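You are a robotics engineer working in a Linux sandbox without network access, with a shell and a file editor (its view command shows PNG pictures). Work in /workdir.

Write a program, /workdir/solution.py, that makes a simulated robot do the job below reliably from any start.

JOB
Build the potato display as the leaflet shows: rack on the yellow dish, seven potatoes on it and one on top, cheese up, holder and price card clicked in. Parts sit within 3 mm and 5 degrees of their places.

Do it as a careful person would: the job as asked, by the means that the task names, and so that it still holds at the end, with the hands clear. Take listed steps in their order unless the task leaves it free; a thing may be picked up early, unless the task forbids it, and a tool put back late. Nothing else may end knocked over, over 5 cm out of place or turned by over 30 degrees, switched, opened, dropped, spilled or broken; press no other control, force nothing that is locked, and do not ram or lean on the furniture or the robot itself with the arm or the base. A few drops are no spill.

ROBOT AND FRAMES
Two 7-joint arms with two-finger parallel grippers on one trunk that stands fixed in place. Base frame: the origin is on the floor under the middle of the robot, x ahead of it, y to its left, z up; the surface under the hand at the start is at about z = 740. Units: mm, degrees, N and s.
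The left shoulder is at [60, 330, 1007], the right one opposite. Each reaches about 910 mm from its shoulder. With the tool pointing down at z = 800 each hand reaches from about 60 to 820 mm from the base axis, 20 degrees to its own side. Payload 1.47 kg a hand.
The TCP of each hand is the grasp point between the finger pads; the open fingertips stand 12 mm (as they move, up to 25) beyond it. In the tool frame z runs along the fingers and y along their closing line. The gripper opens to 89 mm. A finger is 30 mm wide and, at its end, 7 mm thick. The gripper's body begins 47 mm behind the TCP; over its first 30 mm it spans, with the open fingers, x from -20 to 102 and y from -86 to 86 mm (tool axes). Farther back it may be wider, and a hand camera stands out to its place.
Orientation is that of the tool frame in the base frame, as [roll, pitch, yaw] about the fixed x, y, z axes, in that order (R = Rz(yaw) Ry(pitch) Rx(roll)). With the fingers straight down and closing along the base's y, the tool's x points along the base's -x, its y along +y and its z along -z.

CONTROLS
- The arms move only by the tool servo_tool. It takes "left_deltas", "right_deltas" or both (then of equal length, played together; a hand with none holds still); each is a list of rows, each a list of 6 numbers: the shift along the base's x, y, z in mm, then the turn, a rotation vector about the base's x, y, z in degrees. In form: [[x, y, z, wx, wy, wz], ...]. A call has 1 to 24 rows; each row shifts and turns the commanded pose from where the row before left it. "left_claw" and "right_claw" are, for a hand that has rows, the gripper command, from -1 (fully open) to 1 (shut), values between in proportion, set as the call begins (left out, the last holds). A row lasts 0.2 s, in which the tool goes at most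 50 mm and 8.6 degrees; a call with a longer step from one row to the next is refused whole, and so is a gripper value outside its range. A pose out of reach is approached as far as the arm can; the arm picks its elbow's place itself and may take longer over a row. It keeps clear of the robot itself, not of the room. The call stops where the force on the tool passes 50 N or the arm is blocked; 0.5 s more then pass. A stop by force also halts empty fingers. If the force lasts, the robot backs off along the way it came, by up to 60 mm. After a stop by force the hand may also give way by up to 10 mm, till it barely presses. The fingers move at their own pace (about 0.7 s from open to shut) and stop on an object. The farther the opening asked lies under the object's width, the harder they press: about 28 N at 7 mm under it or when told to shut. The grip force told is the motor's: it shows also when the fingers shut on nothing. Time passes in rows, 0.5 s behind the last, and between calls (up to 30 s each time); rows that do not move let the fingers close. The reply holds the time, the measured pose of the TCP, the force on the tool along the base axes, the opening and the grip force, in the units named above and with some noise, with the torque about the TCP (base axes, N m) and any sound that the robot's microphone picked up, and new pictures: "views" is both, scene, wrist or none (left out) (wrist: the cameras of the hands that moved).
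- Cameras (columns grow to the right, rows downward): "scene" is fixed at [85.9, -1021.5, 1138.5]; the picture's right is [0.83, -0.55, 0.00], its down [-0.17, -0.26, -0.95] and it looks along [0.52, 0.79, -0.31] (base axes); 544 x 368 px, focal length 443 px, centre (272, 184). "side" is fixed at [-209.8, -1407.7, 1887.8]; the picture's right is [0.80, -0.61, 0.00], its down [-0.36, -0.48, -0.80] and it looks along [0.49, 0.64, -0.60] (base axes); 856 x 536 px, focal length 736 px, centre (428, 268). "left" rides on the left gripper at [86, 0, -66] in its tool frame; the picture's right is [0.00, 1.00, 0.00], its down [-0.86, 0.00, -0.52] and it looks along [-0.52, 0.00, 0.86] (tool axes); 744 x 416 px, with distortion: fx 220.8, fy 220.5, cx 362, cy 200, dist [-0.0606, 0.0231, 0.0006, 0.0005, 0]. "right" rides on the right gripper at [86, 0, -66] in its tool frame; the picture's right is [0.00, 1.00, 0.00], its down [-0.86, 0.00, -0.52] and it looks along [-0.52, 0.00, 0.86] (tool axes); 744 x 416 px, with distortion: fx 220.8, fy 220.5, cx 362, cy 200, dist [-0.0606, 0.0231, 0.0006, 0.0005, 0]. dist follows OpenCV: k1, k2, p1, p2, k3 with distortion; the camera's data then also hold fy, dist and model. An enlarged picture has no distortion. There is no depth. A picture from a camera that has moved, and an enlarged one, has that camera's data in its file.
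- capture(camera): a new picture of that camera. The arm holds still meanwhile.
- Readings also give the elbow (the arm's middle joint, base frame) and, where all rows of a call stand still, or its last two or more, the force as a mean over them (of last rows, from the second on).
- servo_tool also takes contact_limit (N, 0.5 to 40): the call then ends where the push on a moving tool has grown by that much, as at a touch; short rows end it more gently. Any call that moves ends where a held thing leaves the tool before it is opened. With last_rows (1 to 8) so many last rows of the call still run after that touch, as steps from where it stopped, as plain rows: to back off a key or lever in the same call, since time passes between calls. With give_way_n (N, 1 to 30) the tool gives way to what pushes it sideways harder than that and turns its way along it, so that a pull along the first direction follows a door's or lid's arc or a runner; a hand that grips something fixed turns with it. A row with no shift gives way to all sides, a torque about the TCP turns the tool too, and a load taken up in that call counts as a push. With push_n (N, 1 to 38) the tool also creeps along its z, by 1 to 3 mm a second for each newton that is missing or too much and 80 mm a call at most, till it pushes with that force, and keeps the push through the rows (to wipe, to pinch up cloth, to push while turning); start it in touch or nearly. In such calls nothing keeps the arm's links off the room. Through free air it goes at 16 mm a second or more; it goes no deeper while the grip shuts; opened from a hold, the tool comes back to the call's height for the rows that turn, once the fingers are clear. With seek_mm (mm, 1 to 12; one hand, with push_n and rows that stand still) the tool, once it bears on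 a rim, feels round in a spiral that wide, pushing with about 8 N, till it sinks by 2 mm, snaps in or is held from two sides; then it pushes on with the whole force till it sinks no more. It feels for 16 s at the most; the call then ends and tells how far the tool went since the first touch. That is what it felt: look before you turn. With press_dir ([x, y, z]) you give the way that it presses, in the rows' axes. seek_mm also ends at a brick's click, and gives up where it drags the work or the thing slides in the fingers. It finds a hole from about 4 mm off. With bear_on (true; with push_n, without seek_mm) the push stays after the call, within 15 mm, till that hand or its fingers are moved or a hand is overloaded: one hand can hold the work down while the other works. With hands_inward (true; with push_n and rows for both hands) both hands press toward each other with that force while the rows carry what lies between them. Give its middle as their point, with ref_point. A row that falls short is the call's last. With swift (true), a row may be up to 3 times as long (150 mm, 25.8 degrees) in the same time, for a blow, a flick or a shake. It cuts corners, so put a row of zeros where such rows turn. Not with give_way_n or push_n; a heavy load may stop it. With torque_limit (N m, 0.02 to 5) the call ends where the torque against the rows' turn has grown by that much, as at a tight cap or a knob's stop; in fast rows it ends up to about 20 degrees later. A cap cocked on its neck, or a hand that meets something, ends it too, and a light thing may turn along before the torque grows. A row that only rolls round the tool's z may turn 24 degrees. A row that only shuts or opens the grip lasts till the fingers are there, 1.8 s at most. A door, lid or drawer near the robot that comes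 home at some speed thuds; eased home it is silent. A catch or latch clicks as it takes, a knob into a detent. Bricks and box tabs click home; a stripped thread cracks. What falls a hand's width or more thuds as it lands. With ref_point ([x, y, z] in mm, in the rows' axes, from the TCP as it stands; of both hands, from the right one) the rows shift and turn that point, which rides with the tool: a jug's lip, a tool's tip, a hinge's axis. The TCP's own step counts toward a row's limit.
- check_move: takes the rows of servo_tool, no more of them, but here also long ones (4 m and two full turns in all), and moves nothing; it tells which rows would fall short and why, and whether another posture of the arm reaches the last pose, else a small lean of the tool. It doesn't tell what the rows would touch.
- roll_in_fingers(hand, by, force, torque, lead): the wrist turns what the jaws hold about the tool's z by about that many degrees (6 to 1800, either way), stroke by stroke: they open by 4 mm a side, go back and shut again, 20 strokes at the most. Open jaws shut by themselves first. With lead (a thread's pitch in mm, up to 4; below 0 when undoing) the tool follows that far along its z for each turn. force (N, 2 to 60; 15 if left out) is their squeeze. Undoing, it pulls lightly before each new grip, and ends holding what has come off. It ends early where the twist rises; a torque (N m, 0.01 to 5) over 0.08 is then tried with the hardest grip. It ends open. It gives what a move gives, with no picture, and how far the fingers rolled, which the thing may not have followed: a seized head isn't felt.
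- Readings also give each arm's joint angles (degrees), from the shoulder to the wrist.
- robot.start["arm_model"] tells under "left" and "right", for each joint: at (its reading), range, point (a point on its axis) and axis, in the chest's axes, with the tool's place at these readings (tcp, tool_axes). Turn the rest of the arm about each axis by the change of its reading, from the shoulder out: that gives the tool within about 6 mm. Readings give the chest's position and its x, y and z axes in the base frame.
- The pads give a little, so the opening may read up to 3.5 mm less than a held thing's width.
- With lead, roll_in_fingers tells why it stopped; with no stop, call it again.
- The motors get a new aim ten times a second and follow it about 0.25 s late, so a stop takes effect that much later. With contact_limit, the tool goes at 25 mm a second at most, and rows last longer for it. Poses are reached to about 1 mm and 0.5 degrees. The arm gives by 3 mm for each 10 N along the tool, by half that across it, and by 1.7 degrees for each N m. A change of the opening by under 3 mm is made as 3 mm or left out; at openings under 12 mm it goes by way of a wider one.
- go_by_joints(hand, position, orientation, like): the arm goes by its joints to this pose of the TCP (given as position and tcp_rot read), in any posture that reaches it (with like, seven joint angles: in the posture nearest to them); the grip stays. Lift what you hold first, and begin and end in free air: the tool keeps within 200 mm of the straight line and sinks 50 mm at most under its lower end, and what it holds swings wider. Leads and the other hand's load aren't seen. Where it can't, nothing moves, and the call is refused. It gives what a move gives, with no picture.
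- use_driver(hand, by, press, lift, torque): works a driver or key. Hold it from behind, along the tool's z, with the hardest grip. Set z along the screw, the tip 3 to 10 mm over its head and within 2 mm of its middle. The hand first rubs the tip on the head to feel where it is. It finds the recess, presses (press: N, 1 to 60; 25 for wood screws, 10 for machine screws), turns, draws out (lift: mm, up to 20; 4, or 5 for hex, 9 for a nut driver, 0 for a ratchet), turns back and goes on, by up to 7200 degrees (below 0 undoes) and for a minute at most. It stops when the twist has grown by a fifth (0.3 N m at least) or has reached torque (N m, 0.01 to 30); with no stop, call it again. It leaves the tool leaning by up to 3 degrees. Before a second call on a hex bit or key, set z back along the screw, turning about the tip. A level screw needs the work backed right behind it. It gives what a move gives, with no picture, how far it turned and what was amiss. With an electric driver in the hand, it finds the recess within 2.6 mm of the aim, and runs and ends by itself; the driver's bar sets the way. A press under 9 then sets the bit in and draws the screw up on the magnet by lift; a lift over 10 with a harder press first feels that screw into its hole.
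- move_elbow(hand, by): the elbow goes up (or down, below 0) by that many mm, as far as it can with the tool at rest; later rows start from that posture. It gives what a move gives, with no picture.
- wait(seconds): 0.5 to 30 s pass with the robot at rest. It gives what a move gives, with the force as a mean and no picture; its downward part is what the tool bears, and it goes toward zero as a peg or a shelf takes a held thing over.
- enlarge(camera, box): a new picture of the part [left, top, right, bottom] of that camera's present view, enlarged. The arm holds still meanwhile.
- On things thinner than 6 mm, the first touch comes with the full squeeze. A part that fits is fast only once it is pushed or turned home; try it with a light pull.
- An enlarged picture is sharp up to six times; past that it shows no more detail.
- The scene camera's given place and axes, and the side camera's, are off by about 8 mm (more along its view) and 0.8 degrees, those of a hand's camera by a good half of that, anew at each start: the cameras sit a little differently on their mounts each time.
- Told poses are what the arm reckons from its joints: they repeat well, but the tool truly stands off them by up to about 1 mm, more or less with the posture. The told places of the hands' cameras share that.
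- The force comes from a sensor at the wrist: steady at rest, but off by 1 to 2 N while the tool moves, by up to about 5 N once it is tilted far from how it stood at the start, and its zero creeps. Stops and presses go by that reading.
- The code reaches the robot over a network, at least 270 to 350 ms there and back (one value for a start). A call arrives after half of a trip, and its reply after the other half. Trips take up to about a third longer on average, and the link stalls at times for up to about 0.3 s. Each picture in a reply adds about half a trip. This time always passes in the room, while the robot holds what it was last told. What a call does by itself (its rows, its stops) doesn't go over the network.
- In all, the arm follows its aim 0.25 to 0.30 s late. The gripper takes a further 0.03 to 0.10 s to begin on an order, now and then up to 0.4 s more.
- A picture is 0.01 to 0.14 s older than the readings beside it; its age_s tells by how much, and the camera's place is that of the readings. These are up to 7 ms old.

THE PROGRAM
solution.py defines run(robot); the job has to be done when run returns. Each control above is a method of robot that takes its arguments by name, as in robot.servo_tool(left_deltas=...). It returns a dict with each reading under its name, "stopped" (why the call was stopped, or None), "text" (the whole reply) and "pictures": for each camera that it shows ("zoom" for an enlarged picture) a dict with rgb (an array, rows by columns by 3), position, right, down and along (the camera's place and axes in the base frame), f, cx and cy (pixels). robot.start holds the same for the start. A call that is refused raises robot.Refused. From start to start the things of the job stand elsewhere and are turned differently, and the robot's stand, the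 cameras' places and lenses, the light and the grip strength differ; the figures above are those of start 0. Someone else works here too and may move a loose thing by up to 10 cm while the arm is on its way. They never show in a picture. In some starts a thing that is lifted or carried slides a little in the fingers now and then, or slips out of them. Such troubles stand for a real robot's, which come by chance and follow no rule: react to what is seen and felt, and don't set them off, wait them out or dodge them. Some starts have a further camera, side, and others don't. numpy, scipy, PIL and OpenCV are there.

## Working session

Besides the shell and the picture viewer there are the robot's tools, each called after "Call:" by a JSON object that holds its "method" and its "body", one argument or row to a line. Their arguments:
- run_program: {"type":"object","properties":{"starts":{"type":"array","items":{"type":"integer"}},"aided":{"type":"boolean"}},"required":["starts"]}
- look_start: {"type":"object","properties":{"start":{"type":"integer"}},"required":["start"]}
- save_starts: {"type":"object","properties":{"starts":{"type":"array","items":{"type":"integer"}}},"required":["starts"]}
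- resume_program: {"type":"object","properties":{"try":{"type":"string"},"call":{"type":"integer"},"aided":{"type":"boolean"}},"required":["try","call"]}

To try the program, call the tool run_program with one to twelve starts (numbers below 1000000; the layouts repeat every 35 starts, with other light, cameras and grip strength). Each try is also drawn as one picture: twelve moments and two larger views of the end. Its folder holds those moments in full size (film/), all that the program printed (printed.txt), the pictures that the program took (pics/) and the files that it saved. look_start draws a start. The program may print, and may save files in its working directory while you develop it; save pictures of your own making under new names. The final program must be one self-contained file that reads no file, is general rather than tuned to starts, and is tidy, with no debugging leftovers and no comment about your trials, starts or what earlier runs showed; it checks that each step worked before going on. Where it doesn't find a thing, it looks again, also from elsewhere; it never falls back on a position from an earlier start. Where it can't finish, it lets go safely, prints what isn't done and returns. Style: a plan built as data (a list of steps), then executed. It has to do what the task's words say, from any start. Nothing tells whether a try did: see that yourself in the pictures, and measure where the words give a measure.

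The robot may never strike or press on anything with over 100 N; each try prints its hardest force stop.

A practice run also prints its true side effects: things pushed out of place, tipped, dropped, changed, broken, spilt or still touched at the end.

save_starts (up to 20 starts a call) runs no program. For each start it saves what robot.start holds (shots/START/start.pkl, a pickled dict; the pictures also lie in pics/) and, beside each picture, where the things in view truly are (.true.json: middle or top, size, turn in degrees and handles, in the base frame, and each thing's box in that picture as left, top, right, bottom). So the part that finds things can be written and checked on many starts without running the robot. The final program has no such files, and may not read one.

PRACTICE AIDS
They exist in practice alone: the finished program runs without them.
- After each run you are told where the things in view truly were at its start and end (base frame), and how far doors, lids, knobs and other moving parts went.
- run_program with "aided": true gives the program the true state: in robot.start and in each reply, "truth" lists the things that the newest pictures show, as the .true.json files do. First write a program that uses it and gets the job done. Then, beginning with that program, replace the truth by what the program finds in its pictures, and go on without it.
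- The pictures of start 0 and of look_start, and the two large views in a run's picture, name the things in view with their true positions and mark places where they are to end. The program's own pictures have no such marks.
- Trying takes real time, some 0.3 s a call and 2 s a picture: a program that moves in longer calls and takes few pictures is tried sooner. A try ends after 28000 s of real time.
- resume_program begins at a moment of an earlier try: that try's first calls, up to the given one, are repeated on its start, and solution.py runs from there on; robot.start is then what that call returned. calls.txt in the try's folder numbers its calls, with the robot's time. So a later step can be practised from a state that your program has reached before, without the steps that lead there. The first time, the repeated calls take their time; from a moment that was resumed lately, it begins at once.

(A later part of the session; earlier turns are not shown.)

```bash
cd /workdir/dev; cat p6_job.py
```

```text
# ---------------------------------------------------------------- the job

class Job:
    """What is known of the table, and for each step of the plan a way to do it and a way to check it."""

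    def __init__(self, robot):
        self.left, self.right = Hand(robot, 'left'), Hand(robot, 'right')
        self.height = 935
        self.dish = self.rack = self.rack_in_dish = self.block = self.holder = self.found = None
        self.dish_home = self.block_home = self.table_edge = None
        self.tray, self.rack_trim = None, np.zeros(2)
        self.calibrated, self.begun, self.filled = set(), set(), set()
        self.clutter, self.missed, self.fallen = [], [], {}
        self.attempt = 0

    def close_enough(self, pose, place, shift, angle):
        """Whether a part sits on its place; the bounds widen a little with each attempt."""
        slack = 1 + 0.2 * min(self.attempt, 4)
        return pose is not None and apart(pose, place) < shift * slack and angle_between(pose, place) < angle * slack

    def park(self, hand):
        if apart(hand.aim, PARKING[hand.name]) > 5:
            hand.travel(PARKING[hand.name], self.height, width=None if hand.holds else OPEN)
        if hand.twist > 35 and not hand.holds:
            with contextlib.suppress(hand.robot.Refused):
                hand.swing(hand.pose)

    def make_ready(self, hand):
        """Gets the other hand out of the way, and this arm out of a twisted posture."""
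        self.park(self.left if hand is self.right else self.right)
        if hand.twist > 70 and not hand.holds:
            self.park(hand)

    # ---- looking for things

    def look_from(self, pose):
        """Brings the right hand to a viewpoint, no lower than clears the display."""
        self.make_ready(self.right)
        self.right.travel(self.right.aloft(pose, self.height), self.height)

    def candidates(self, known, spot, farthest, nearest=330):
        """Where a thing was last seen, and then where wide pictures from several viewpoints suggest that it is."""
        def in_bounds(x, y):
            return x > nearest and y < self.tray[1, 3] and norm((x, y) - self.right.shoulder[:2]) < farthest

        if known is not None:
            yield known
        for eye, tilt in VIEWPOINTS:
            self.look_from(self.right.eye_at(eye, 0, tilt))
            poses = [pose for pose in spot(self.right.picture()) if in_bounds(*pose[:2, 3])]
            yield from [pose for k, pose in enumerate(poses) if all(apart(pose, other) > 30 for other in poses[:k])][:2]

    def overhead(self, pose, height, half):
        self.look_from(self.right.eye_over(pose[:3, 3], height))
        return self.right.close_up(pose[:3, 3], half)

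    def find_dish(self):
        """Measures the dish from above and returns the picture."""
        for guess in self.candidates(self.dish, spot_dish, 790):
            for _ in range(3):
                view = self.overhead(guess, 310, 165)
                dish = see_dish(view, guess)
                if dish is None:
                    break
                if apart(dish, guess) < 12:
                    self.dish = dish
                    return view
                guess = dish
        raise Trouble('the dish is not to be seen')

    def find_rack_on_dish(self):
        """The rack as it lies on the dish, or None."""
        view, rack = self.find_dish(), None
        if self.rack_in_dish is not None:
            rack = see_rack(view, nearby(self.dish @ self.rack_in_dish, x=(4, 2), y=(4, 2)), count_cells=False)
        if rack is None:
            rack = see_rack(view, nearby(self.dish @ RACK_SEAT, x=(12, 2), y=(12, 2), yaw=(6, 1.5)))
        if rack is None or rack[2, 3] < RIM_Z - 15:
            return None
        self.rack, self.rack_in_dish = rack, inv(self.dish) @ rack
        return rack

    def confirm_rack(self, view, free=AXES, model=RACK):
        """Measures the rack again in a picture; it must not have moved."""
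        rack = see_rack(view, nearby(self.rack, x=(4, 2), y=(4, 2)), free, False, model)
        need(rack is not None and apart(rack, self.rack) < 3 and angle_between(rack, self.rack) < 2.5,
             'the rack is not where it was')
        self.rack = rack

    def find_loose_rack(self):
        """The rack on the table or, if it has been taken up before, askew on the dish."""
        for height in (RACK_Z, RIM_Z + 4) if 'rack' in self.begun else (RACK_Z,):
            for guess in self.candidates(None, lambda view: spot_rack(view, height), 790):
                rack = see_lying_rack(self.overhead(guess, 330, 185), guess)
                if rack is not None:
                    self.table_edge = self.table_edge or rack[1, 3] - 140
                    return rack
        raise Trouble('the rack is not to be seen')

    def find_block(self):
        """Measures the block from above and returns the picture."""
        for guess in self.candidates(self.block, spot_block, 990):
            self.look_from(self.right.eye_at(apply(guess, (0, -120, 360)), 0, 30))
            view = self.right.close_up(shifted(guess, z=35)[:3, 3], 135)
            block = see_block(view, guess)
            if block is not None:
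                self.block = block
                return view
        raise Trouble('the block is not to be seen')

    def potato_near(self, hand, guess, radius=30):
        return see_potato(hand.close_up(guess[:3, 3], radius + 20), any_way_up(guess), radius)[0]

    def near_leaflet(self, points):
        """Whether any of the points comes near the leaflet that leans behind the tray."""
        return (points[:, 0] - self.tray[0, 3] - 0.35 * (points[:, 2] - 827)).max() > 180

    def fallen_potato(self, hand, blob):
        """The ways that a yellow thing may lie: on its side if its cheese shows from any side, else face down."""
        for facing in hand.bearing(blob) + np.array([150, 90, 30, -30, -90, -150]):
            poses = [hand.eye_on(blob[:3, 3], 270, facing, tilt) for tilt in (-8, 0, 10, 20)]
            poses = [pose for pose in poses
                     if hand.stretch(pose) < REACH and not self.near_leaflet(apply(pose, CAMERA_CORNERS))]
            if poses:
                hand.travel(poses[0], poses[0][2, 3])
                guesses = (tipped(blob, tilt, facing + np.arange(-45, 46, 15)) for tilt in (74, 90, 50))
                potato = see_potato(hand.close_up(blob[:3, 3] - (0, 0, 15), 50), guesses, 25)[0]
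                if potato is not None:
                    return [potato]
        hand.travel(hand.eye_over(blob[:3, 3], 230), self.height)
        return see_face_down(hand.close_up(blob[:3, 3] - (0, 0, 28), 60), blob)

    def misses(self, pose):
        """How often the fingers have failed to take a potato there."""
        return sum(apart(pose, other) < 25 for other in self.missed)

    def neighbours(self, hand, blob, blobs):
        """What lies round a yellow thing; those close by are measured, or else taken to fill a circle."""
        others = []
        for other in (other for other in blobs if other is not blob):
            seen = self.potato_near(hand, other) if apart(other, blob) < 80 else other
            others += [seen] if seen is not None and tilt_of(seen) < 15 else [other, other @ level(0, 0, 0, 90)]
        return others

    def spare_among(self, hand, blobs):
        """The potatoes among yellow things, the easy ones first, each with what lies round it."""
        def bother(blob):
            crowding = sum(apart(other, blob) < 80 for other in blobs)
            return self.misses(blob), crowding, norm(blob[:3, 3] - self.right.shoulder)

        doubtful = []
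        for blob in sorted(blobs, key=bother):
            potato = self.potato_near(hand, blob)
            if potato is None or not stands(potato):
                doubtful.append(blob)
            elif potato[2, 3] < blob[2, 3] + 45:
                yield potato, self.neighbours(hand, blob, blobs)
        for blob in doubtful:
            hand = min(self.left, self.right, key=lambda hand: hand.stretch(blob @ tool((0, 0, 0), 0)))
            self.make_ready(hand)
            ways = self.fallen_potato(hand, blob)
            others = self.neighbours(hand, blob, blobs) if ways else []
            yield from ((potato, others) for potato in ways)

    def yellow_things(self, hand, eye, tilt):
        """What may be potatoes beside the dish, as seen from one viewpoint."""
        self.make_ready(hand)
        hand.travel(hand.eye_at(eye, 0, tilt), self.height, width=OPEN)
        return [blob for blob in spot_potatoes(hand.picture(), POTATO_Z)
                if norm(blob[:2, 3] - eye[:2]) < 380 and not self.behind_dish(blob, eye)
                and (self.block is None or apart(blob, self.block) > 135)]

    def behind_dish(self, blob, eye):
        """Whether the line of sight to a yellow thing meets the dish or what lies on it."""
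        if self.dish is None:
            return False
        part = (RIM_Z + 45 - blob[2, 3]) / (eye[2] - blob[2, 3])
        return beyond_rim(self.dish, line(blob[:3, 3], blob[:3, 3] + part * (eye - blob[:3, 3]), 4)).min() < 5

    def tray_known(self):
        return self.tray is not None

    def look_for_tray(self):
        blobs = self.yellow_things(self.left, LOOKOUTS[self.attempt % len(LOOKOUTS)], 31)
        self.tray = need(find_tray([blob for blob in blobs if 300 < blob[0, 3] < 790]), 'the potatoes are not to be seen')

    def loose_potatoes(self):
        """Potatoes beside the dish, from one viewpoint after another."""
        def in_bounds(blob):
            x, y = blob[:2, 3] - self.tray[:2, 3]
            return -345 < x < 170 and -560 < y < 220

        views = [(self.left, apply(self.tray, eye), 18) for eye in TRAY_VIEWS]
        views += [(self.right, *view) for view in VIEWPOINTS]
        for count, (hand, eye, tilt) in enumerate(views):
            blobs = list(filter(in_bounds, self.yellow_things(hand, eye, tilt)))
            self.clutter = blobs + (self.clutter if count else [])
            yield from self.spare_among(hand, blobs)

    def stray_potatoes(self):
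        """Potatoes on the rack that fill no place, beginning with one that has just missed its own."""
        seated = [self.place(other) for other in self.filled]
        if self.found is not None:
            yield self.found, seated
        blobs = [blob for blob in spot_potatoes(self.find_dish(), self.place('middle')[2, 3])
                 if beyond_rim(self.dish, blob[:3, 3]) < 0 and all(apart(blob, place) > 30 for place in seated)]
        for potato, others in self.spare_among(self.right, blobs):
            yield potato, others + seated

    # ---- the cameras

    def camera_known(self, name):
        return name in self.calibrated

    def calibrate(self, name):
        """Finds how a hand's camera sits on its mount by looking at one potato from five sides."""
        def viewpoints(potato):
            return [hand.eye_on(potato[:3, 3], distance, hand.bearing(potato) / 2 + facing, tilt) @ level(0, side, 0)
                    for facing, tilt, distance, side in CALIBRATION_VIEWS]

        hand, bound = self.left if name == 'left' else self.right, REACH + 40 + 15 * self.attempt
        suitable = (upright(potato, POTATO_Z) for potato, _ in self.loose_potatoes()
                    if tilt_of(potato) < 10 and max(map(hand.stretch, viewpoints(potato))) < bound)
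        potato = need(next(itertools.islice(suitable, self.attempt // 2, None), None), 'no potato is within reach')
        self.make_ready(hand)
        sightings = []
        for pose in viewpoints(potato):
            hand.travel(hand.in_reach(pose), 900 if sightings else self.height)
            view = hand.close_up(potato[:3, 3], 55)
            seen, points, pixels = see_potato(view, [any_way_round(potato)], 35)
            if seen is not None:
                potato = upright(seen, POTATO_Z)
                sightings.append((view, points, pixels))
        need(len(sightings) >= 4, 'the potato was not seen from enough sides')
        mount, _, misfit = solve_mount(sightings, potato)
        need(misfit < 0.3, 'the pictures of the potato disagree')
        hand.mount = mount
        self.calibrated.add(name)

    # ---- the dish and the rack

    def card_tilts(self, rack):
        """The tilts of the hand with which it can bring the card to the holder of a rack."""
        seat = shifted(card_seat(rack), z=22)
        return [tilt for tilt in (25, 35, 45, 55) if self.right.stretch(card_grip(seat, tilt)) <= REACH + 3]

    def within_reach(self, dish):
        """Whether the right hand reaches every place of the display with the dish at a pose."""
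        rack = dish @ RACK_SEAT
        hovers = [rack @ tool((x, y, z + 40), 0) for x, y, z in PLACES.values()]
        return bool(self.card_tilts(rack)) and all(self.right.stretch(hover) <= REACH + 8 for hover in hovers)

    def dish_in_reach(self):
        self.find_dish()
        return self.within_reach(self.dish)

    def draw_dish(self):
        """Hooks two fingertips into the dish and draws it toward the robot."""
        hand, dish = self.right, self.dish
        self.dish_home = dish if self.dish_home is None else self.dish_home
        ways = (way for way in range(0, 200, 2) if self.within_reach(dish @ level(0, 3 - way, 0)))
        way = need(next(ways, None), 'the dish is too far off')
        hook = dish @ tool((0, -90, -14), 90)
        hand.travel(shifted(hook, z=45), self.height, width=50)
        need(hand.push(hook, 5, 8), 'the fingers met the dish on their way in')
        need(hand.push(dish @ tool((0, -HOOK_REACH - way, -14), 90), 5, 25), 'the dish sticks')
        self.dish = dish @ level(0, -way, 0)
        hand.go(self.dish @ tool((0, -90, -14), 90), step=10)
        hand.rise(self.height, width=OPEN)

    def rack_sits(self):
        self.found = self.find_rack_on_dish() if 'rack' in self.begun else None
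        return self.close_enough(self.found, self.dish @ RACK_SEAT, 1.0, 1.0) and self.found[2, 3] < self.dish[2, 3] + 6.5

    def choose_tab(self, rack, seat):
        """The tab and the side to hold the rack by, so that the arm is at ease at both ends of the way."""
        def strain(choice):
            grips = [shifted(tab_grip(pose, *choice), z=40) for pose in (rack, seat)]
            return sum(max(0, self.right.stretch(grip) - 600) * 3 + 0.05 * self.right.stretch(grip)
                       + max(0, self.right.wrist_turn(grip) - 130) for grip in grips)

        return sorted(itertools.product((1, -1), (1, -1)), key=strain)[self.attempt // 3 % 2]

    def set_rack(self):
        """Sets the rack on the dish; after a near miss the aim is trimmed by most of that miss."""
        hand, seat, self.rack_in_dish = self.right, self.dish @ RACK_SEAT, None
        if self.found is not None and apart(self.found, seat) < 3:
            self.rack_trim += 0.8 * (seat - self.found)[:2, 3]
        seat = shifted(seat, *self.rack_trim)
        if not hand.holds:
            rack = self.find_loose_rack() if self.found is None else self.found
< truncated lines 294-610 >
... step=15)
        return self.holder_seat()

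    def set_holder(self):
        """Takes the holder from the block, or from where it has fallen, and clicks it into the rack."""
        hand = self.right
        if not hand.holds:
            need(self.find_rack_on_dish(), 'the rack is not seen on the dish')
            standing = see_standing_holder(self.find_block(), self.block)
            if standing is None:
                self.pick_up_holder()
            else:
                self.take_holder(standing, 30)
            hand.go(shifted(hand.aim, z=35), step=8)
        over = hand.carrying_to(self.place('back right'))
        hand.travel(shifted(over, z=25), over[2, 3] + 44, step=30)
        self.click_in(self.line_up_holder, SOCKET[2], 16, 'holder')
        self.height = 990
        self.leave_holder()

    def watch_sign(self):
        """A picture of the holder's bar and the card from the left hand."""
        bar = apply(self.holder, (0, 0, 150))
        toward = self.left.bearing(self.holder) + 12
        eyes = [self.left.eye_at(bar - turn('z', toward) @ (back, 0, -130), toward + 188, -15)
                for back in range(280, 540, 20)]
        pose = self.left.easiest(eyes, REACH - 30)
        if apart(self.left.aim, pose) > 10:
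            self.left.travel(pose, self.height)
        return self.left.close_up(bar, 75)

    def bar_in(self, view, box):
        """The holder as the left hand sees it."""
        look = view, holder_model(view, self.holder, 95, box), lightness
        return need(see_outline([look], nearby(self.holder, x=(6, 1.5), z=(6, 1.5)), UPRIGHT, least=0.4),
                    'the holder is not where it was')

    def line_up_card(self, depth):
        """Measures the card against the bar in one picture, so that what the left arm is off drops out."""
        hand, seat = self.right, self.holder @ CARD_SEAT
        for _ in range(4):
            hand.pause()
            view = self.watch_sign()
            bar = self.bar_in(view, BAR)
            card = see_card_at_bar(view, bar, hand.slid((10, 2), (12, 1.5)), (0, 55))
            hand.seen_holding(None if card is None else self.holder @ inv(bar) @ card, 'card')
            hover = shifted(hand.carrying_to(seat), z=depth + 15)
            lined_up = apart(hand.pose @ hand.load, seat) < 0.6 and angle_between(hand.pose, hover) < 0.8
            hand.settle(hover)
            if lined_up:
                break
        return seat

    def card_sits(self):
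        if 'card' not in self.begun or self.right.holds:
            return False
        view = self.watch_sign()
        bar = self.bar_in(view, BAR_FRONT)
        seat = bar @ CARD_SEAT
        card = see_card_at_bar(view, bar, nearby(seat, x=(4, 2), z=(12, 2)), (18, 71))
        return self.close_enough(card, seat, 2.5, 3) and card[2, 3] < seat[2, 3] + 2

    def take_card(self, card):
        """Lifts the card out of its slot, after a last look at the block."""
        hand = self.right
        grip = card_grip(card, self.card_tilt(card)[0])
        hand.travel(shifted(grip, z=35), self.height, width=24)
        view = hand.picture()
        edges = block_model(view, self.block)
        look = view, edges[edges[:, 0] < 0], woodiness
        block = see_outline([look], nearby(self.block, x=(9, 3), y=(9, 3)), FLAT, gap=3, least=0.3)
        need(block is not None and apart(block, self.block) < 8, 'the block is not where it was')
        hand.settle(shifted(grip, z=25))
        need(hand.push(grip, 5, 4), 'the fingers met the card on their way down')
        hand.take(card, 0.8, 3.5, 'card')
        hand.go(shifted(hand.aim, z=45), step=8)

    def set_card(self):
        """Takes the card from the block, or from where it has fallen, and clicks it into the holder."""
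        hand = self.right
        if not hand.holds:
            standing = see_standing_card(self.find_block(), self.block)
            if (standing is None or tilt_of(standing) > 1) and self.find_fallen('card'):
                self.pick_up_card()
            else:
                self.take_card(need(standing, 'the card is not to be seen'))
        above = shifted(self.holder @ CARD_SEAT, z=30)
        if apart(hand.aim @ hand.load, above) > 60:
            besides = [hand.carrying_to(above @ level(130, -back, 0)) for back in range(0, 121, 30)]
            beside = hand.easiest(besides, REACH - 10)
            hand.rise(beside[2, 3], step=25)
            hand.go(beside, step=30)
        hand.go(hand.carrying_to(above), step=20)
        self.click_in(self.line_up_card, BAR[1][2] - CARD_SEAT[2, 3], 10, 'card')
        self.height = 1045
        hand.let_go(30)
        hand.go(shifted(hand.aim, *self.holder[:3, :3] @ (50, -5, 40)), step=15)
        hand.let_go(OPEN)

    # ---- a holder or card that has fallen

    def find_fallen(self, name):
        """Whether the holder or the card is found lying on the table; the search begins where it was last left."""
        def spot(view):
            poses = spot_holder(view) if name == 'holder' else spot_cards(view, self.block)
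            return [pose for pose in poses
                    if beyond_rim(self.dish, pose[:3, 3]) > 0 and pose[1, 3] > self.right_bound() - 160]

        see = see_lying_holder if name == 'holder' else see_lying_card
        for guess in self.candidates(self.fallen.get(name), spot, 920, 215):
            self.fallen[name] = see(self.overhead(guess, 330, 110), guess, self.block)
            if self.fallen[name] is not None:
                self.block_home = self.block if self.block_home is None else self.block_home
                return True
        return False

    def room_on_table(self, pose):
        """How much room the right hand has with its fingertips down on the table; below zero where it cannot go."""
        hand, fingers = self.right, apply(pose, list(itertools.product((-15, 15), (-24, 0, 24), (25, 10))))
        balls = np.r_[self.display(), placed(self.block, BLOCK_BALLS)]
        return min(beyond_block(self.block, fingers).min(), hand.clearance(pose, balls),
                   REACH + 8 - hand.stretch(shifted(pose, z=20)), 160 - hand.wrist_turn(pose))

    def take_lying_holder(self, grip):
        """Lowers the open fingers astride the holder till they touch, and shuts them just above that."""
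        hand = self.right
        hand.travel(hand.under(grip, grip[2, 3] + 40), self.height, width=32)
        hand.settle(hand.aim)
        need(not hand.push(shifted(grip, z=-6), 3, 3), 'the fingers do not find the table')
        hand.settle(shifted(hand.pose, z=0.8))
        lying = upright(self.fallen['holder'], TABLE_Z + 4 + hand.pose[2, 3] - grip[2, 3])
        hand.take(lying @ HOLDER_LYING, 8, 19, 'holder')

    def pick_up_holder(self):
        """Takes a fallen holder by its neck; one that cannot be taken so is first laid where it can."""
        def room_at(lying):
            parts = apply(lying, [(-49, 0, 0), (49, 0, 0), (0, -123, 0)])
            grips = neck_grip(lying), hand.carrying_to(lying @ HOLDER_LYING)
            room = min(beyond_block(self.block, parts).min() - 10, beyond_rim(self.dish, parts).min() - 10,
                       parts[:, 1].min() - self.right_bound() + 40, *map(self.room_on_table, grips))
            strain = sum(0.05 * hand.wrist_turn(grip) + 0.1 * max(0, 380 - hand.stretch(grip)) for grip in grips)
            return min(room, 20) - strain

        hand = self.right
        for _ in range(4):
            need(self.find_fallen('holder'), 'the holder is not to be seen')
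            lying = self.fallen['holder']
            if tilt_of(lying) < 5 and lying[2, 3] < TABLE_Z + 12 and self.room_on_table(neck_grip(lying)) > 5:
                self.take_lying_holder(neck_grip(lying))
                hand.source = self.block @ HOLDER_STAND
                return
            grips = [grip for grip in lying_grips(lying) if self.room_on_table(grip) > -10]
            need(len(grips) > 0, 'the holder has fallen out of reach')
            grips.sort(key=lambda grip: -min(self.room_on_table(grip), 8))
            self.take_lying_holder(grips[self.attempt % len(grips)])
            goal = max((level(x, y, TABLE_Z + 5, yaw) for x, y in OPEN_GROUND for yaw in range(-240, 1, 20)), key=room_at)
            hand.travel(shifted(hand.carrying_to(goal @ HOLDER_LYING), z=30), 900, step=25)
            hand.push(shifted(hand.aim, z=-35), 3, 3)
            self.fallen['holder'] = goal
            hand.let_go(32)
            hand.withdraw(self.height)
        raise Trouble('the holder does not come to lie where it can be taken')

    def drag(self, spots, goals, spin=0):
        """Presses the fingertips on the first spot that it can drag to its goal; parted ones also turn the thing."""
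        def feasible(stroke):
            return max(map(hand.stretch, stroke)) < REACH + 8 and self.room_along(stroke) > 5

        hand = self.right
        facing = hand.bearing(level(*spots[0]))
        manners = ((0, spin), (0, 0), (20, 0), (35, 0), (50, 0))
        strokes = ((fingertips_on(spot, facing + aside - twirl / 2, tilt),
                    fingertips_on(goal, facing + aside + twirl / 2, tilt))
                   for spot, goal in zip(spots, goals) for tilt, twirl in manners for aside in (0, -30, 30, -60, 60))
        start, end = need(next(filter(feasible, strokes), None), 'what is to be dragged lies out of reach')
        hand.travel(hand.under(start, start[2, 3] + 25), self.height, width=20 if spin else 0)
        need(not hand.push(shifted(start, z=-10), 3, 3), 'the fingers find nothing to drag')
        end[2, 3] = hand.aim[2, 3]
        hand.follow(hand.path(end, 5, 4, (0, 0, 0)), push_n=8, press_dir=[0, 0, -1], contact_limit=20)
        hand.aim = hand.pose
        hand.withdraw(self.height)

    def drag_card(self, card, stop, spin):
        """Drags the card toward a stop; it follows most of the way and part of the turn."""
        def bother(spot):
            return 0.002 * spot @ way - min(beyond_block(self.block, spot), 50)

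        way = (stop - card[:3, 3]) * (1, 1, 0)
        way *= min(1.1, 110 / norm(way))
        spots = [spot for radius in (16, 28) for spot in sorted(apply(card, ring((0, 0, 1), radius)), key=bother)]
        self.drag(spots, spots + way, np.clip(spin / 0.6, -90, 90))
        self.fallen['card'] = shifted(card, *0.8 * way)

    def free_card(self, card):
        """Drags the block from under a card that leans on it."""
        along, uphill = apply(inv(self.block), card[:3, 3])[0], -card[:3, 2] * (1, 1, 0) / norm(card[:2, 2])
        spots = apply(self.block, [(x, 0, 0) for x in sorted(range(-100, 101, 10), key=abs) if abs(x - along) > 80])
        self.drag(spots, spots + 28 * uphill)
        self.block = shifted(self.block, *25 * uphill)
        self.find_block()

    def pinch_card(self, card, tilt, edge):
        """Takes a card that juts over the table's front edge by its faces, with a level hand."""
        hand, card = self.right, upright(card, TABLE_Z + 2) @ CARD_LYING
        grip = card_grip(card, tilt)
        foremost = apply(inv(edge) @ grip, [(15, 0, 25), (-15, 0, 25)])[:, 0].max()
        grip = shifted(grip, *edge[:3, 0] * min(0, -3 - foremost))
        upper, lower = edge @ tool((100, 0, 260), -90), grip @ level(0, 0, -30)
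        hand.travel(upper, self.height, width=24)
        posture = list(hand.read('joint angles'))
        try:
            hand.swing(shifted(lower, z=200), LEVEL_POSTURE)
            hand.go(lower, step=15)
            hand.settle(lower)
            need(hand.push(grip, 4, 4), 'the fingers met something on their way to the card')
            hand.take(card, 0.8, 3.5, 'card')
            hand.source = self.block @ CARD_STAND
        finally:
            hand.withdraw(TABLE_Z + 200)
            hand.swing(upper, posture)

    def pick_up_card(self):
        """Drags a fallen card to the table's front edge, turning it on the way, and takes it there."""
        def room_at(points):
            return np.min([beyond_block(self.block, points) - 62, beyond_rim(self.dish, points) - 100,
                           points[:, 1] - rightmost, 865 - norm(points[:, :2] - hand.shoulder[:2], axis=1)], 0)

        hand, tilt = self.right, min(self.card_tilts(self.rack), default=55)
        hand.travel(hand.eye_at(EDGE_VIEW, 0, 0), self.height, width=OPEN)
        edge = need(see_table_edge(hand.picture()), 'the table\'s edge is not to be seen')
        rightmost = min(edge[1, 3], self.right_bound()) - 20
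        for _ in range(25):
            card = self.fallen['card']
            x, y, _ = apply(inv(edge), card[:3, 3])
            spin = wrap(yaw_of(edge) + 120 - tilt - yaw_of(card))
            if tilt_of(card) > 10 and beyond_block(self.block, card[:3, 3]) < 55:
                self.free_card(card)
            elif x > 160 or abs(y) > 20 or abs(spin) > (15 if x < 60 else 8):
                lane, corners = apply(edge, (210 if x < 140 else 100, 0, 0)), apply(self.block, ROUND_BLOCK)
                self.drag_card(card, plan_route(upright(card, TABLE_Z)[:3, 3], lane, corners, room_at), spin)
            elif x > 14:
                self.drag_card(card, apply(edge, (max(10, x / 4), 0, 0)), spin)
            else:
                return self.pinch_card(card, tilt, edge)
            need(self.find_fallen('card'), 'the card is not to be seen')
        raise Trouble('the card does not come to the table\'s edge')

    # ---- ending a step

    def hands_clear(self):
        return all(not hand.holds and apart(hand.aim, PARKING[hand.name]) < 5 for hand in (self.left, self.right))

    def clear_hands(self):
        self.recover()
        self.park(self.left)
        self.park(self.right)

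    def put_back(self, hand):
        """Sets what a hand holds down where it was taken; what is fast stays where it is."""
        if not hand.is_fast():
            source = hand.carrying_to(hand.source)
            hand.travel(hand.under(source, source[2, 3] + 40), self.height)
            hand.push(shifted(source, z=-1), 3, 5)
            need(hand.pose[2, 3] < source[2, 3] + 5, 'something is in the way')
        hand.let_go(hand.load_width + 14)

    def recover(self, for_good=False):
        """Puts what is held back and raises both hands; for good, what cannot be put back is set down where it is."""
        for hand in (self.left, self.right):
            hand.pause()
            hand.aim = hand.pose
            if hand.holds:
                with contextlib.suppress(Trouble):
                    self.put_back(hand)
            if hand.holds and for_good:
                hand.push(shifted(hand.aim, z=TABLE_Z + 25 - hand.aim[2, 3]), 5, 3)
                hand.let_go(hand.load_width + 14)
            if not hand.holds and (hand.load is not None or hand.read('width') < 10):
                hand.let_go(hand.read('width') + 20)
            hand.withdraw(self.height)
            if not hand.holds:
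                hand.let_go(OPEN)
```

```bash
cd /workdir/dev; sed -n 290,615p p6_job.py
```

```text
            self.rack_trim += 0.8 * (seat - self.found)[:2, 3]
        seat = shifted(seat, *self.rack_trim)
        if not hand.holds:
            rack = self.find_loose_rack() if self.found is None else self.found
            grip = tab_grip(rack, *self.choose_tab(rack, seat))
            hand.travel(shifted(grip, z=40), self.height, width=30)
            again = see_rack(hand.picture(), nearby(rack, x=(4, 2), y=(4, 2)), FLAT, count_cells=False)
            need(again is not None and apart(again, rack) < 3, 'the rack is not where it was')
            need(hand.push(grip, 5, 8), 'the fingers met the rack on their way down')
            hand.take(rack, 0.8, 3.5, 'rack')
            self.begun.add('rack')
        centre = hand.load[:3, 3]
        near = apart(hand.source, seat) < 30 and angle_between(hand.source, seat) < 10
        height = hand.carrying_to(seat)[2, 3] + 32 if near else self.height
        hand.rise(height, step=20)
        hand.go(hand.under(hand.carrying_to(seat), height), step=30, spin=7, pivot=centre)
        hand.go(shifted(hand.carrying_to(seat), z=32), step=15, pivot=centre)
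        for rise in (12, 3):
            view = hand.picture()
            need(dish_still_at(view, self.dish) or self.attempt > 2, 'the dish is not where it was')
            hand.seen_holding(see_rack(view, hand.slid((6, 1.5), (10, 1.25)), count_cells=False), 'rack')
            hand.settle(shifted(hand.carrying_to(seat), z=rise))
        hand.push(shifted(hand.carrying_to(seat), z=-1.5), 1, 6)
        hand.let_go(14)
        hand.rise(self.height, step=20)
        hand.let_go(OPEN)

    # ---- the potatoes

    def place(self, name):
        return upright(self.rack) @ level(*PLACES[name])

    def potato_sits(self, name):
        self.found = None
        self.filled.discard(name)
        if name in self.begun and not self.right.holds:
            need(self.find_rack_on_dish(), 'the rack is not seen on the dish')
            potato = self.potato_near(self.right, self.place(name))
            if potato is not None and (name != 'top' or potato[2, 3] > self.place(name)[2, 3] - 15):
                self.found = potato
        if self.close_enough(self.found, self.place(name), 1.5, 2.5):
            self.filled.add(name)
        return name in self.filled

    def room_for(self, hand, pose, width, others):
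        """Whether a hand reaches a pose from above and keeps clear of potatoes, dish, leaflet and pouches there."""
        plumb, half, beside_dish = tool(pose[:3, 3], facing_of(pose)), width / 2, pose[2, 3] < RIM_Z
        fingers = apply(plumb, [(x, side * (half + out), 0) for x in (-15, 0, 15) for side in (-1, 1) for out in (0, 9)])
        knuckles = apply(plumb, [(x, side * (half + 25), 0) for x in (-15, 15) for side in (-1, 1)])
        camera = apply(pose, CAMERA_CORNERS)
        balls = ([(*apply(other, (0, 0, -20)), 32) for other in others + list(map(self.place, self.filled))]
                 + [(*point, 0) for point in apply(self.dish, DISH[::4, :3])])
        hemmed_in = beside_dish and (beyond_rim(self.dish, np.r_[knuckles, camera]).min() < 2 or self.near_leaflet(camera)
                                     or camera[:, 1].max() > self.tray[1, 3] + 215)
        return (hand.stretch(shifted(pose, z=45)) < REACH + (-15 if beside_dish else 10) and hand.wrist_turn(pose) < 160
                and clear_of(others, fingers) and hand.clearance(pose, np.array(balls)) > -12 and not hemmed_in)

    def take_potato(self, potato, grip):
        """Looks at a potato once more from just above it, and takes it."""
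        hand, hold = grip.hand, tool((0, 0, 0), grip.spin, grip.tilt)
        self.make_ready(hand)
        hand.travel(shifted(stance(potato) @ hold, z=55), self.height, width=grip.width)
        if stands(potato) or (grip.spin == 0 and tilt_of(potato) < 120):
            seen = see_potato(hand.close_up(potato[:3, 3], 42), [leaning(potato)], 22)[0]
            need(seen is not None and apart(seen, potato) < 10, 'the potato is not where it was')
            potato = seen
        hand.settle(shifted(stance(potato) @ hold, z=25 if stands(potato) else 45))
        need(hand.push(stance(potato) @ hold, 5, 6), 'the fingers met something on their way down')
        hand.take(potato, 47, grip.width - 7, 'potato')

    def free_spot(self, hand, potato, held_at, others):
        """A tool pose that sets a potato down, as upright as may be, where there is room and the right hand reaches."""
        def release(spot, facing):
            poses = (tool(spot, facing, tilt) for tilt in range(-10, 46 if tilt_of(potato) < 120 else 61, 5))
            return min(poses, key=lambda pose: tilt_of(pose @ load))

        load, facings = inv(held_at) @ potato, [0, 30, -30, 60, -60, 90, -90]
        if stands(potato):
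            facings = facing_of(held_at) - wrap(yaw_of(potato), 180) + np.array([0, 180, 90, -90])
        others = others + [blob for blob in self.clutter if apart(blob, potato) > 30]
        spots = [spot for spot in apply(self.tray, [(x, y, POTATO_GRIP[2]) for x, y in FREE_SPOTS])
                 if all(norm(spot[:2] - other[:2, 3]) > 82 for other in others) and beyond_rim(self.dish, spot) > 75
                 and self.right.stretch(tool(spot + (0, 0, 45), 0)) < REACH - 20]
        poses = (release(spot, facing) for spot in spots for facing in facings)
        return next((pose for pose in poses if self.room_for(hand, pose, 80, others)), None)

    def move_aside(self, hand, others):
        """Sets the potato in a hand down on a free spot."""
        pose = need(self.free_spot(hand, hand.source, hand.pose, others), 'there is no free spot')
        short = hand.source[2, 3] < RIM_Z and apart(pose, hand.aim) < 260 and stands(hand.source)
        hand.travel(shifted(pose, z=55), 860 if short else self.height - 20, step=30)
        hand.push(shifted(pose, z=-16), 5, 3)
        need(hand.holds, 'the potato has left the fingers')
        if hand.pose[2, 3] > pose[2, 3] + 10:
            return self.move_aside(hand, others + [level(*pose[:3, 3])])
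        hand.let_go(hand.load_width + 12)
        hand.go(shifted(hand.aim, z=45), step=15)

    def goes_straight_on(self, potato, grip):
        """Whether a grip holds a potato so that it can be set on the rack."""
        return grip.hand is self.right and grip.spin % 180 == 0 and grip.tilt == 0 and tilt_of(potato) < 15

    def grips_for(self, potato, others):
        """The grips that there is room for and that lead on, less those that have failed twice."""
        def serves(grip):
            pose = stance(potato) @ tool((0, 0, 0), grip.spin, grip.tilt)
            return self.room_for(grip.hand, pose, grip.width, others) and (
                self.goes_straight_on(potato, grip) or self.free_spot(grip.hand, potato, pose, others) is not None)

        return itertools.islice(filter(serves, potato_grips(potato, self.left, self.right)), self.misses(potato) // 2, None)

    def fetch_potato(self, name):
        """Takes a potato across its width in the right hand; one that cannot be taken so is first moved aside."""
        for _ in range(10):
            strays = self.stray_potatoes() if name in self.begun else []
            choices = ((potato, others, grip) for potato, others in itertools.chain(strays, self.loose_potatoes())
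                       for grip in self.grips_for(potato, others))
            potato, others, grip = need(next(choices, None), 'no potato is to be had')
            self.found = None
            self.missed.append(potato)
            self.take_potato(potato, grip)
            self.missed.pop()
            if self.goes_straight_on(potato, grip):
                return
            self.move_aside(grip.hand, others)
        raise Trouble('no potato comes to lie where the right hand can take it')

    def set_potato(self, name):
        """Carries a potato over its place, measures it and the rack there, and sets it down."""
        hand = self.right
        if not hand.holds:
            self.fetch_potato(name)
        self.begun.add(name)
        hand.travel(shifted(hand.carrying_to(self.place(name)), z=45), self.height - 20, step=30)
        need(hand.holds, 'the potato has left the fingers')
        self.confirm_rack(hand.picture())
        expected = hand.pose @ hand.load
        hand.seen_holding(see_potato(hand.close_up(expected[:3, 3], 38), [leaning(expected)], 14)[0], 'potato')
        need(hand.push(shifted(hand.carrying_to(self.place(name)), z=10), 5, 4), 'something lies in the potato\'s way')
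        hand.settle(shifted(hand.carrying_to(self.place(name)), z=4))
        hand.push(shifted(hand.carrying_to(self.place(name)), z=-1.5), 1.5, 3)
        hand.let_go(62)
        hand.go(shifted(hand.aim, z=45), step=15)

    # ---- the block

    def card_tilt(self, card):
        """The tilt that serves best for taking a card and setting it in, and how far taking it stretches the arm."""
        tilts = self.card_tilts(self.rack) or [55]
        return min((self.right.stretch(shifted(card_grip(card, tilt), z=50)), tilt) for tilt in tilts)[::-1]

    def handy(self, block, margin=0):
        """Whether the right hand reaches holder and card with the block at a pose."""
        holder = shifted(stem_grip(block @ HOLDER_STAND, 30), z=50)
        return max(self.card_tilt(block @ CARD_STAND)[1], self.right.stretch(holder)) <= REACH - margin

    def block_in_reach(self):
        self.found = self.find_block()
        return self.handy(self.block, 0 if self.block_home is None else -4)

    def take_holder(self, holder, tilt):
        """Takes the standing holder by its stem, after a last look at it."""
        hand = self.right
        grip = stem_grip(holder, tilt)
        hand.travel(holder @ level(0, -32, 12) @ inv(holder) @ grip, self.height, width=44)
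        guesses = nearby(holder, x=(9, 1.5), y=(9, 1.5))
        view = hand.picture()
        seen = see_outline([(view, holder_model(view, holder, 26), lightness)], guesses, FLAT, least=0.4)
        need(seen is not None and apart(seen, holder) < 6, 'the holder is not where it was')
        need(hand.push(grip, 5, 8), 'the fingers met something on their way to the holder')
        hand.take(holder, 9, 14, 'holder')

    def leave_holder(self):
        """Lets go of the stem and backs out from under the bar."""
        hand = self.right
        away = upright(hand.aim @ hand.load)[:3, :3] @ (0, -28, 14)
        hand.let_go(36)
        hand.go(shifted(hand.aim, *away), step=10)
        hand.rise(self.height, step=25)
        hand.let_go(OPEN)

    def display(self):
        """Balls that cover what stands up from the rack."""
        potatoes = [(x, y, z - 18, 32) for x, y, z in map(PLACES.get, self.filled)]
        return placed(self.rack, RACK_BALLS + potatoes + (SIGN_BALLS if 'holder' in self.begun else []))

    def room_along(self, stroke):
        """How far the right hand stays from the display along some poses, and above the first and the last."""
        display = self.display()
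        above = [shifted(pose, z=rise) for pose in (stroke[0], stroke[-1]) for rise in range(40, 241, 40)]
        return min(self.right.clearance(pose, display) for pose in [*stroke, *above])

    def right_bound(self):
        """How far to the right the table is known to go, by where the rack and the block have lain."""
        return min(self.table_edge, apply(self.block, BLOCK_ENDS)[:, 1].min())

    def block_goal(self, grip):
        """Where to draw the block to; if it can be, to where the sign will leave room for shoving it back."""
        hand, display, edge, sign = self.right, self.display(), self.right_bound(), placed(self.rack, SIGN_BALLS)

        def room_at(pose):
            return min(beyond_rim(self.dish, apply(pose, BLOCK_AND_HAND[:, :3])).min(),
                       apply(pose, BLOCK_ENDS)[:, 1].min() - edge + 40,
                       hand.clearance(pose @ level(0, -28, 0) @ grip, display) + 15)

        def serves(pose, margin, room):
            return self.handy(pose, margin) and hand.clearance(shove_on_block(hand, pose, pose)[0], sign) > room

        goals = (plan_draw(self.block, lambda pose: serves(pose, margin, room), room_at)
                 for margin, room in ((24, 20), (24, -np.inf), (10, -np.inf)))
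        return need(next((goal for goal in goals if goal is not None), None), 'there is no room to draw the block')

    def draw_block(self):
        """Draws the block nearer by the holder's stem, in two pulls where the first needs a flat hand."""
        hand, block = self.right, self.block
        grip = inv(block) @ hand.easiest([stem_grip(block @ HOLDER_STAND, tilt) for tilt in (30, 45, 60)], REACH - 10)
        way = arc(block, self.block_goal(grip), 8)
        if tilt_of(grip) < 145:
            near = [hand.stretch(stem_grip(pose @ HOLDER_STAND, 30)) < 590 for pose in way] + [True]
            way = way[:near.index(True) + 1]
        holder = need(see_standing_holder(self.found, block), 'the holder is not seen in the block')
        self.take_holder(holder, 180 - tilt_of(grip))
        self.block_home = block if self.block_home is None else self.block_home
        grip = inv(block) @ hand.aim
        moved = hand.follow([pose @ grip for pose in way], contact_limit=15)
        self.block = upright(hand.aim @ inv(grip), BLOCK_Z)
        self.leave_holder()
        need(moved, 'the block sticks')

    def shove(self, way, width):
        """Pushes a thing with two fingertips that bear on its near side."""
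        hand = self.right
        hand.travel(shifted(way[0], z=45), self.height, width=width)
        need(hand.push(way[0], 5, 6), 'the fingers met something on their way down')
        hand.follow(way[1:], contact_limit=30)
        hand.go(shifted(hand.aim, *turn('z', facing_of(hand.aim)) @ (-15, 0, 10)), step=10)
        hand.rise(self.height, width=OPEN)

    def block_back(self):
        if self.block_home is None:
            return True
        self.find_block()
        return (apart(self.block, self.block_home) < 35 + 2 * self.attempt
                and angle_between(self.block, self.block_home) < 20)

    def return_block(self):
        """Shoves the block as near to its home as lets the hand stay clear of the display, or else drags it."""
        def cost(home):
            crowding = max(0, 45 - self.room_along(shove_on_block(self.right, self.block, home)))
            return apart(home, self.block_home) + angle_between(home, self.block_home) + 4 * crowding

        home = min(nearby(self.block_home, x=(18, 18), y=(18, 18), yaw=(12, 6)), key=cost)
        aside, ahead, _ = apply(inv(self.block), home[:3, 3])
        way = shove_on_block(self.right, self.block, home)
        if ahead > abs(aside) / 2 and self.room_along(way) > 5:
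            self.shove(way, OPEN)
        else:
            home = self.block_home @ level(0, -15, 0)
            spots = drag_spots(self.block, home)
            self.drag(apply(self.block, spots), apply(home, spots))
        self.block = home

    def dish_back(self):
        return self.dish_home is None or (self.find_dish() and apart(self.dish, self.dish_home) < 35)

    def return_dish(self):
        self.shove(plan_shove(self.right, self.dish, self.dish_home, (0, -DISH_HALF - 16, -6), (30,)), 60)
        self.dish = self.dish_home

    # ---- the holder and the card

    def click_in(self, line_up, depth, force, name):
        """Lines what is held up over its mouth by the cameras and pushes it home, till it snaps or withstands a pull."""
        hand = self.right
        hand.heard_snap = False
        for attempt in range(4):
            goal = hand.carrying_to(line_up(depth))
            if hand.push(shifted(goal, z=-5), 1.5, force) and not hand.heard_snap and hand.read('contact_force')[2] < 3:
                hand.push(shifted(goal, z=-14), 1.5, force)
            if attempt > 0 and not hand.heard_snap and hand.pose[2, 3] > goal[2, 3] + 4 and hand.holds:
                hand.send([[0] * 6] * 2, push_n=force, seek_mm=4, press_dir=[0, 0, -1])
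                hand.aim = hand.pose
            if hand.heard_snap or (hand.pose[2, 3] < goal[2, 3] + 4 and hand.is_fast()):
                self.begun.add(name)
                return
            need(hand.holds, f'the {name} has left the fingers')
            hand.go(shifted(hand.aim, z=goal[2, 3] + depth + 9 - hand.aim[2, 3]), step=5)
        raise Trouble(f'the {name} does not click in')

    def holder_seat(self):
        return upright(self.rack) @ HOLDER_SEAT

    def holder_sits(self):
        if 'holder' not in self.begun or self.right.holds:
            return False
        need(self.find_rack_on_dish(), 'the rack is not seen on the dish')
        seat = self.holder_seat()
        for height in (170, 240):
            self.holder = see_set_holder(self.overhead(seat @ level(0, 0, 125), height, 60), seat)
            if self.holder is not None:
                break
        return self.close_enough(self.holder, seat, 4, 4) and self.holder[2, 3] < seat[2, 3] + 3

    def line_up_holder(self, depth):
        """Measures the holder in the fingers where its grey tip shows against a potato, and brings it over the socket."""
        hand = self.right
        for _ in range(3):
            hand.go(hand.carrying_to(self.place('back right') @ level(0, 6, 18)), step=15)
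            expected = hand.pose @ hand.load
            wide, close = hand.picture(), hand.close_up(expected[:3, 3], 30)
            looks = [(wide, bar_model(wide, expected), blackness), (close, tip_model(close, expected), greyness)]
            hand.seen_holding(see_outline(looks, hand.slid((6, 1.5), (10, 1)), AXES, least=0.4), 'holder')
            hand.go(shifted(hand.carrying_to(self.holder_seat()), z=58), step=15)
            hand.settle(shifted(hand.carrying_to(self.holder_seat()), z=depth + 6))
            wide, expected = hand.picture(), hand.pose @ hand.load
            self.confirm_rack(wide, FLAT, RACK_REAR)
            look = wide, bar_model(wide, expected), blackness
            again = see_outline([look], hand.slid((6, 1.5), (0, 1)), ('y', 'z'), least=0.4)
            if again is not None and norm(again[:3, 3] - expected[:3, 3]) < 1.3:
                break
            hand.go(shifted(hand.aim, z=28), step=15)
        return self.holder_seat()

    def set_holder(self):
        """Takes the holder from the block, or from where it has fallen, and clicks it into the rack."""
        hand = self.right
```

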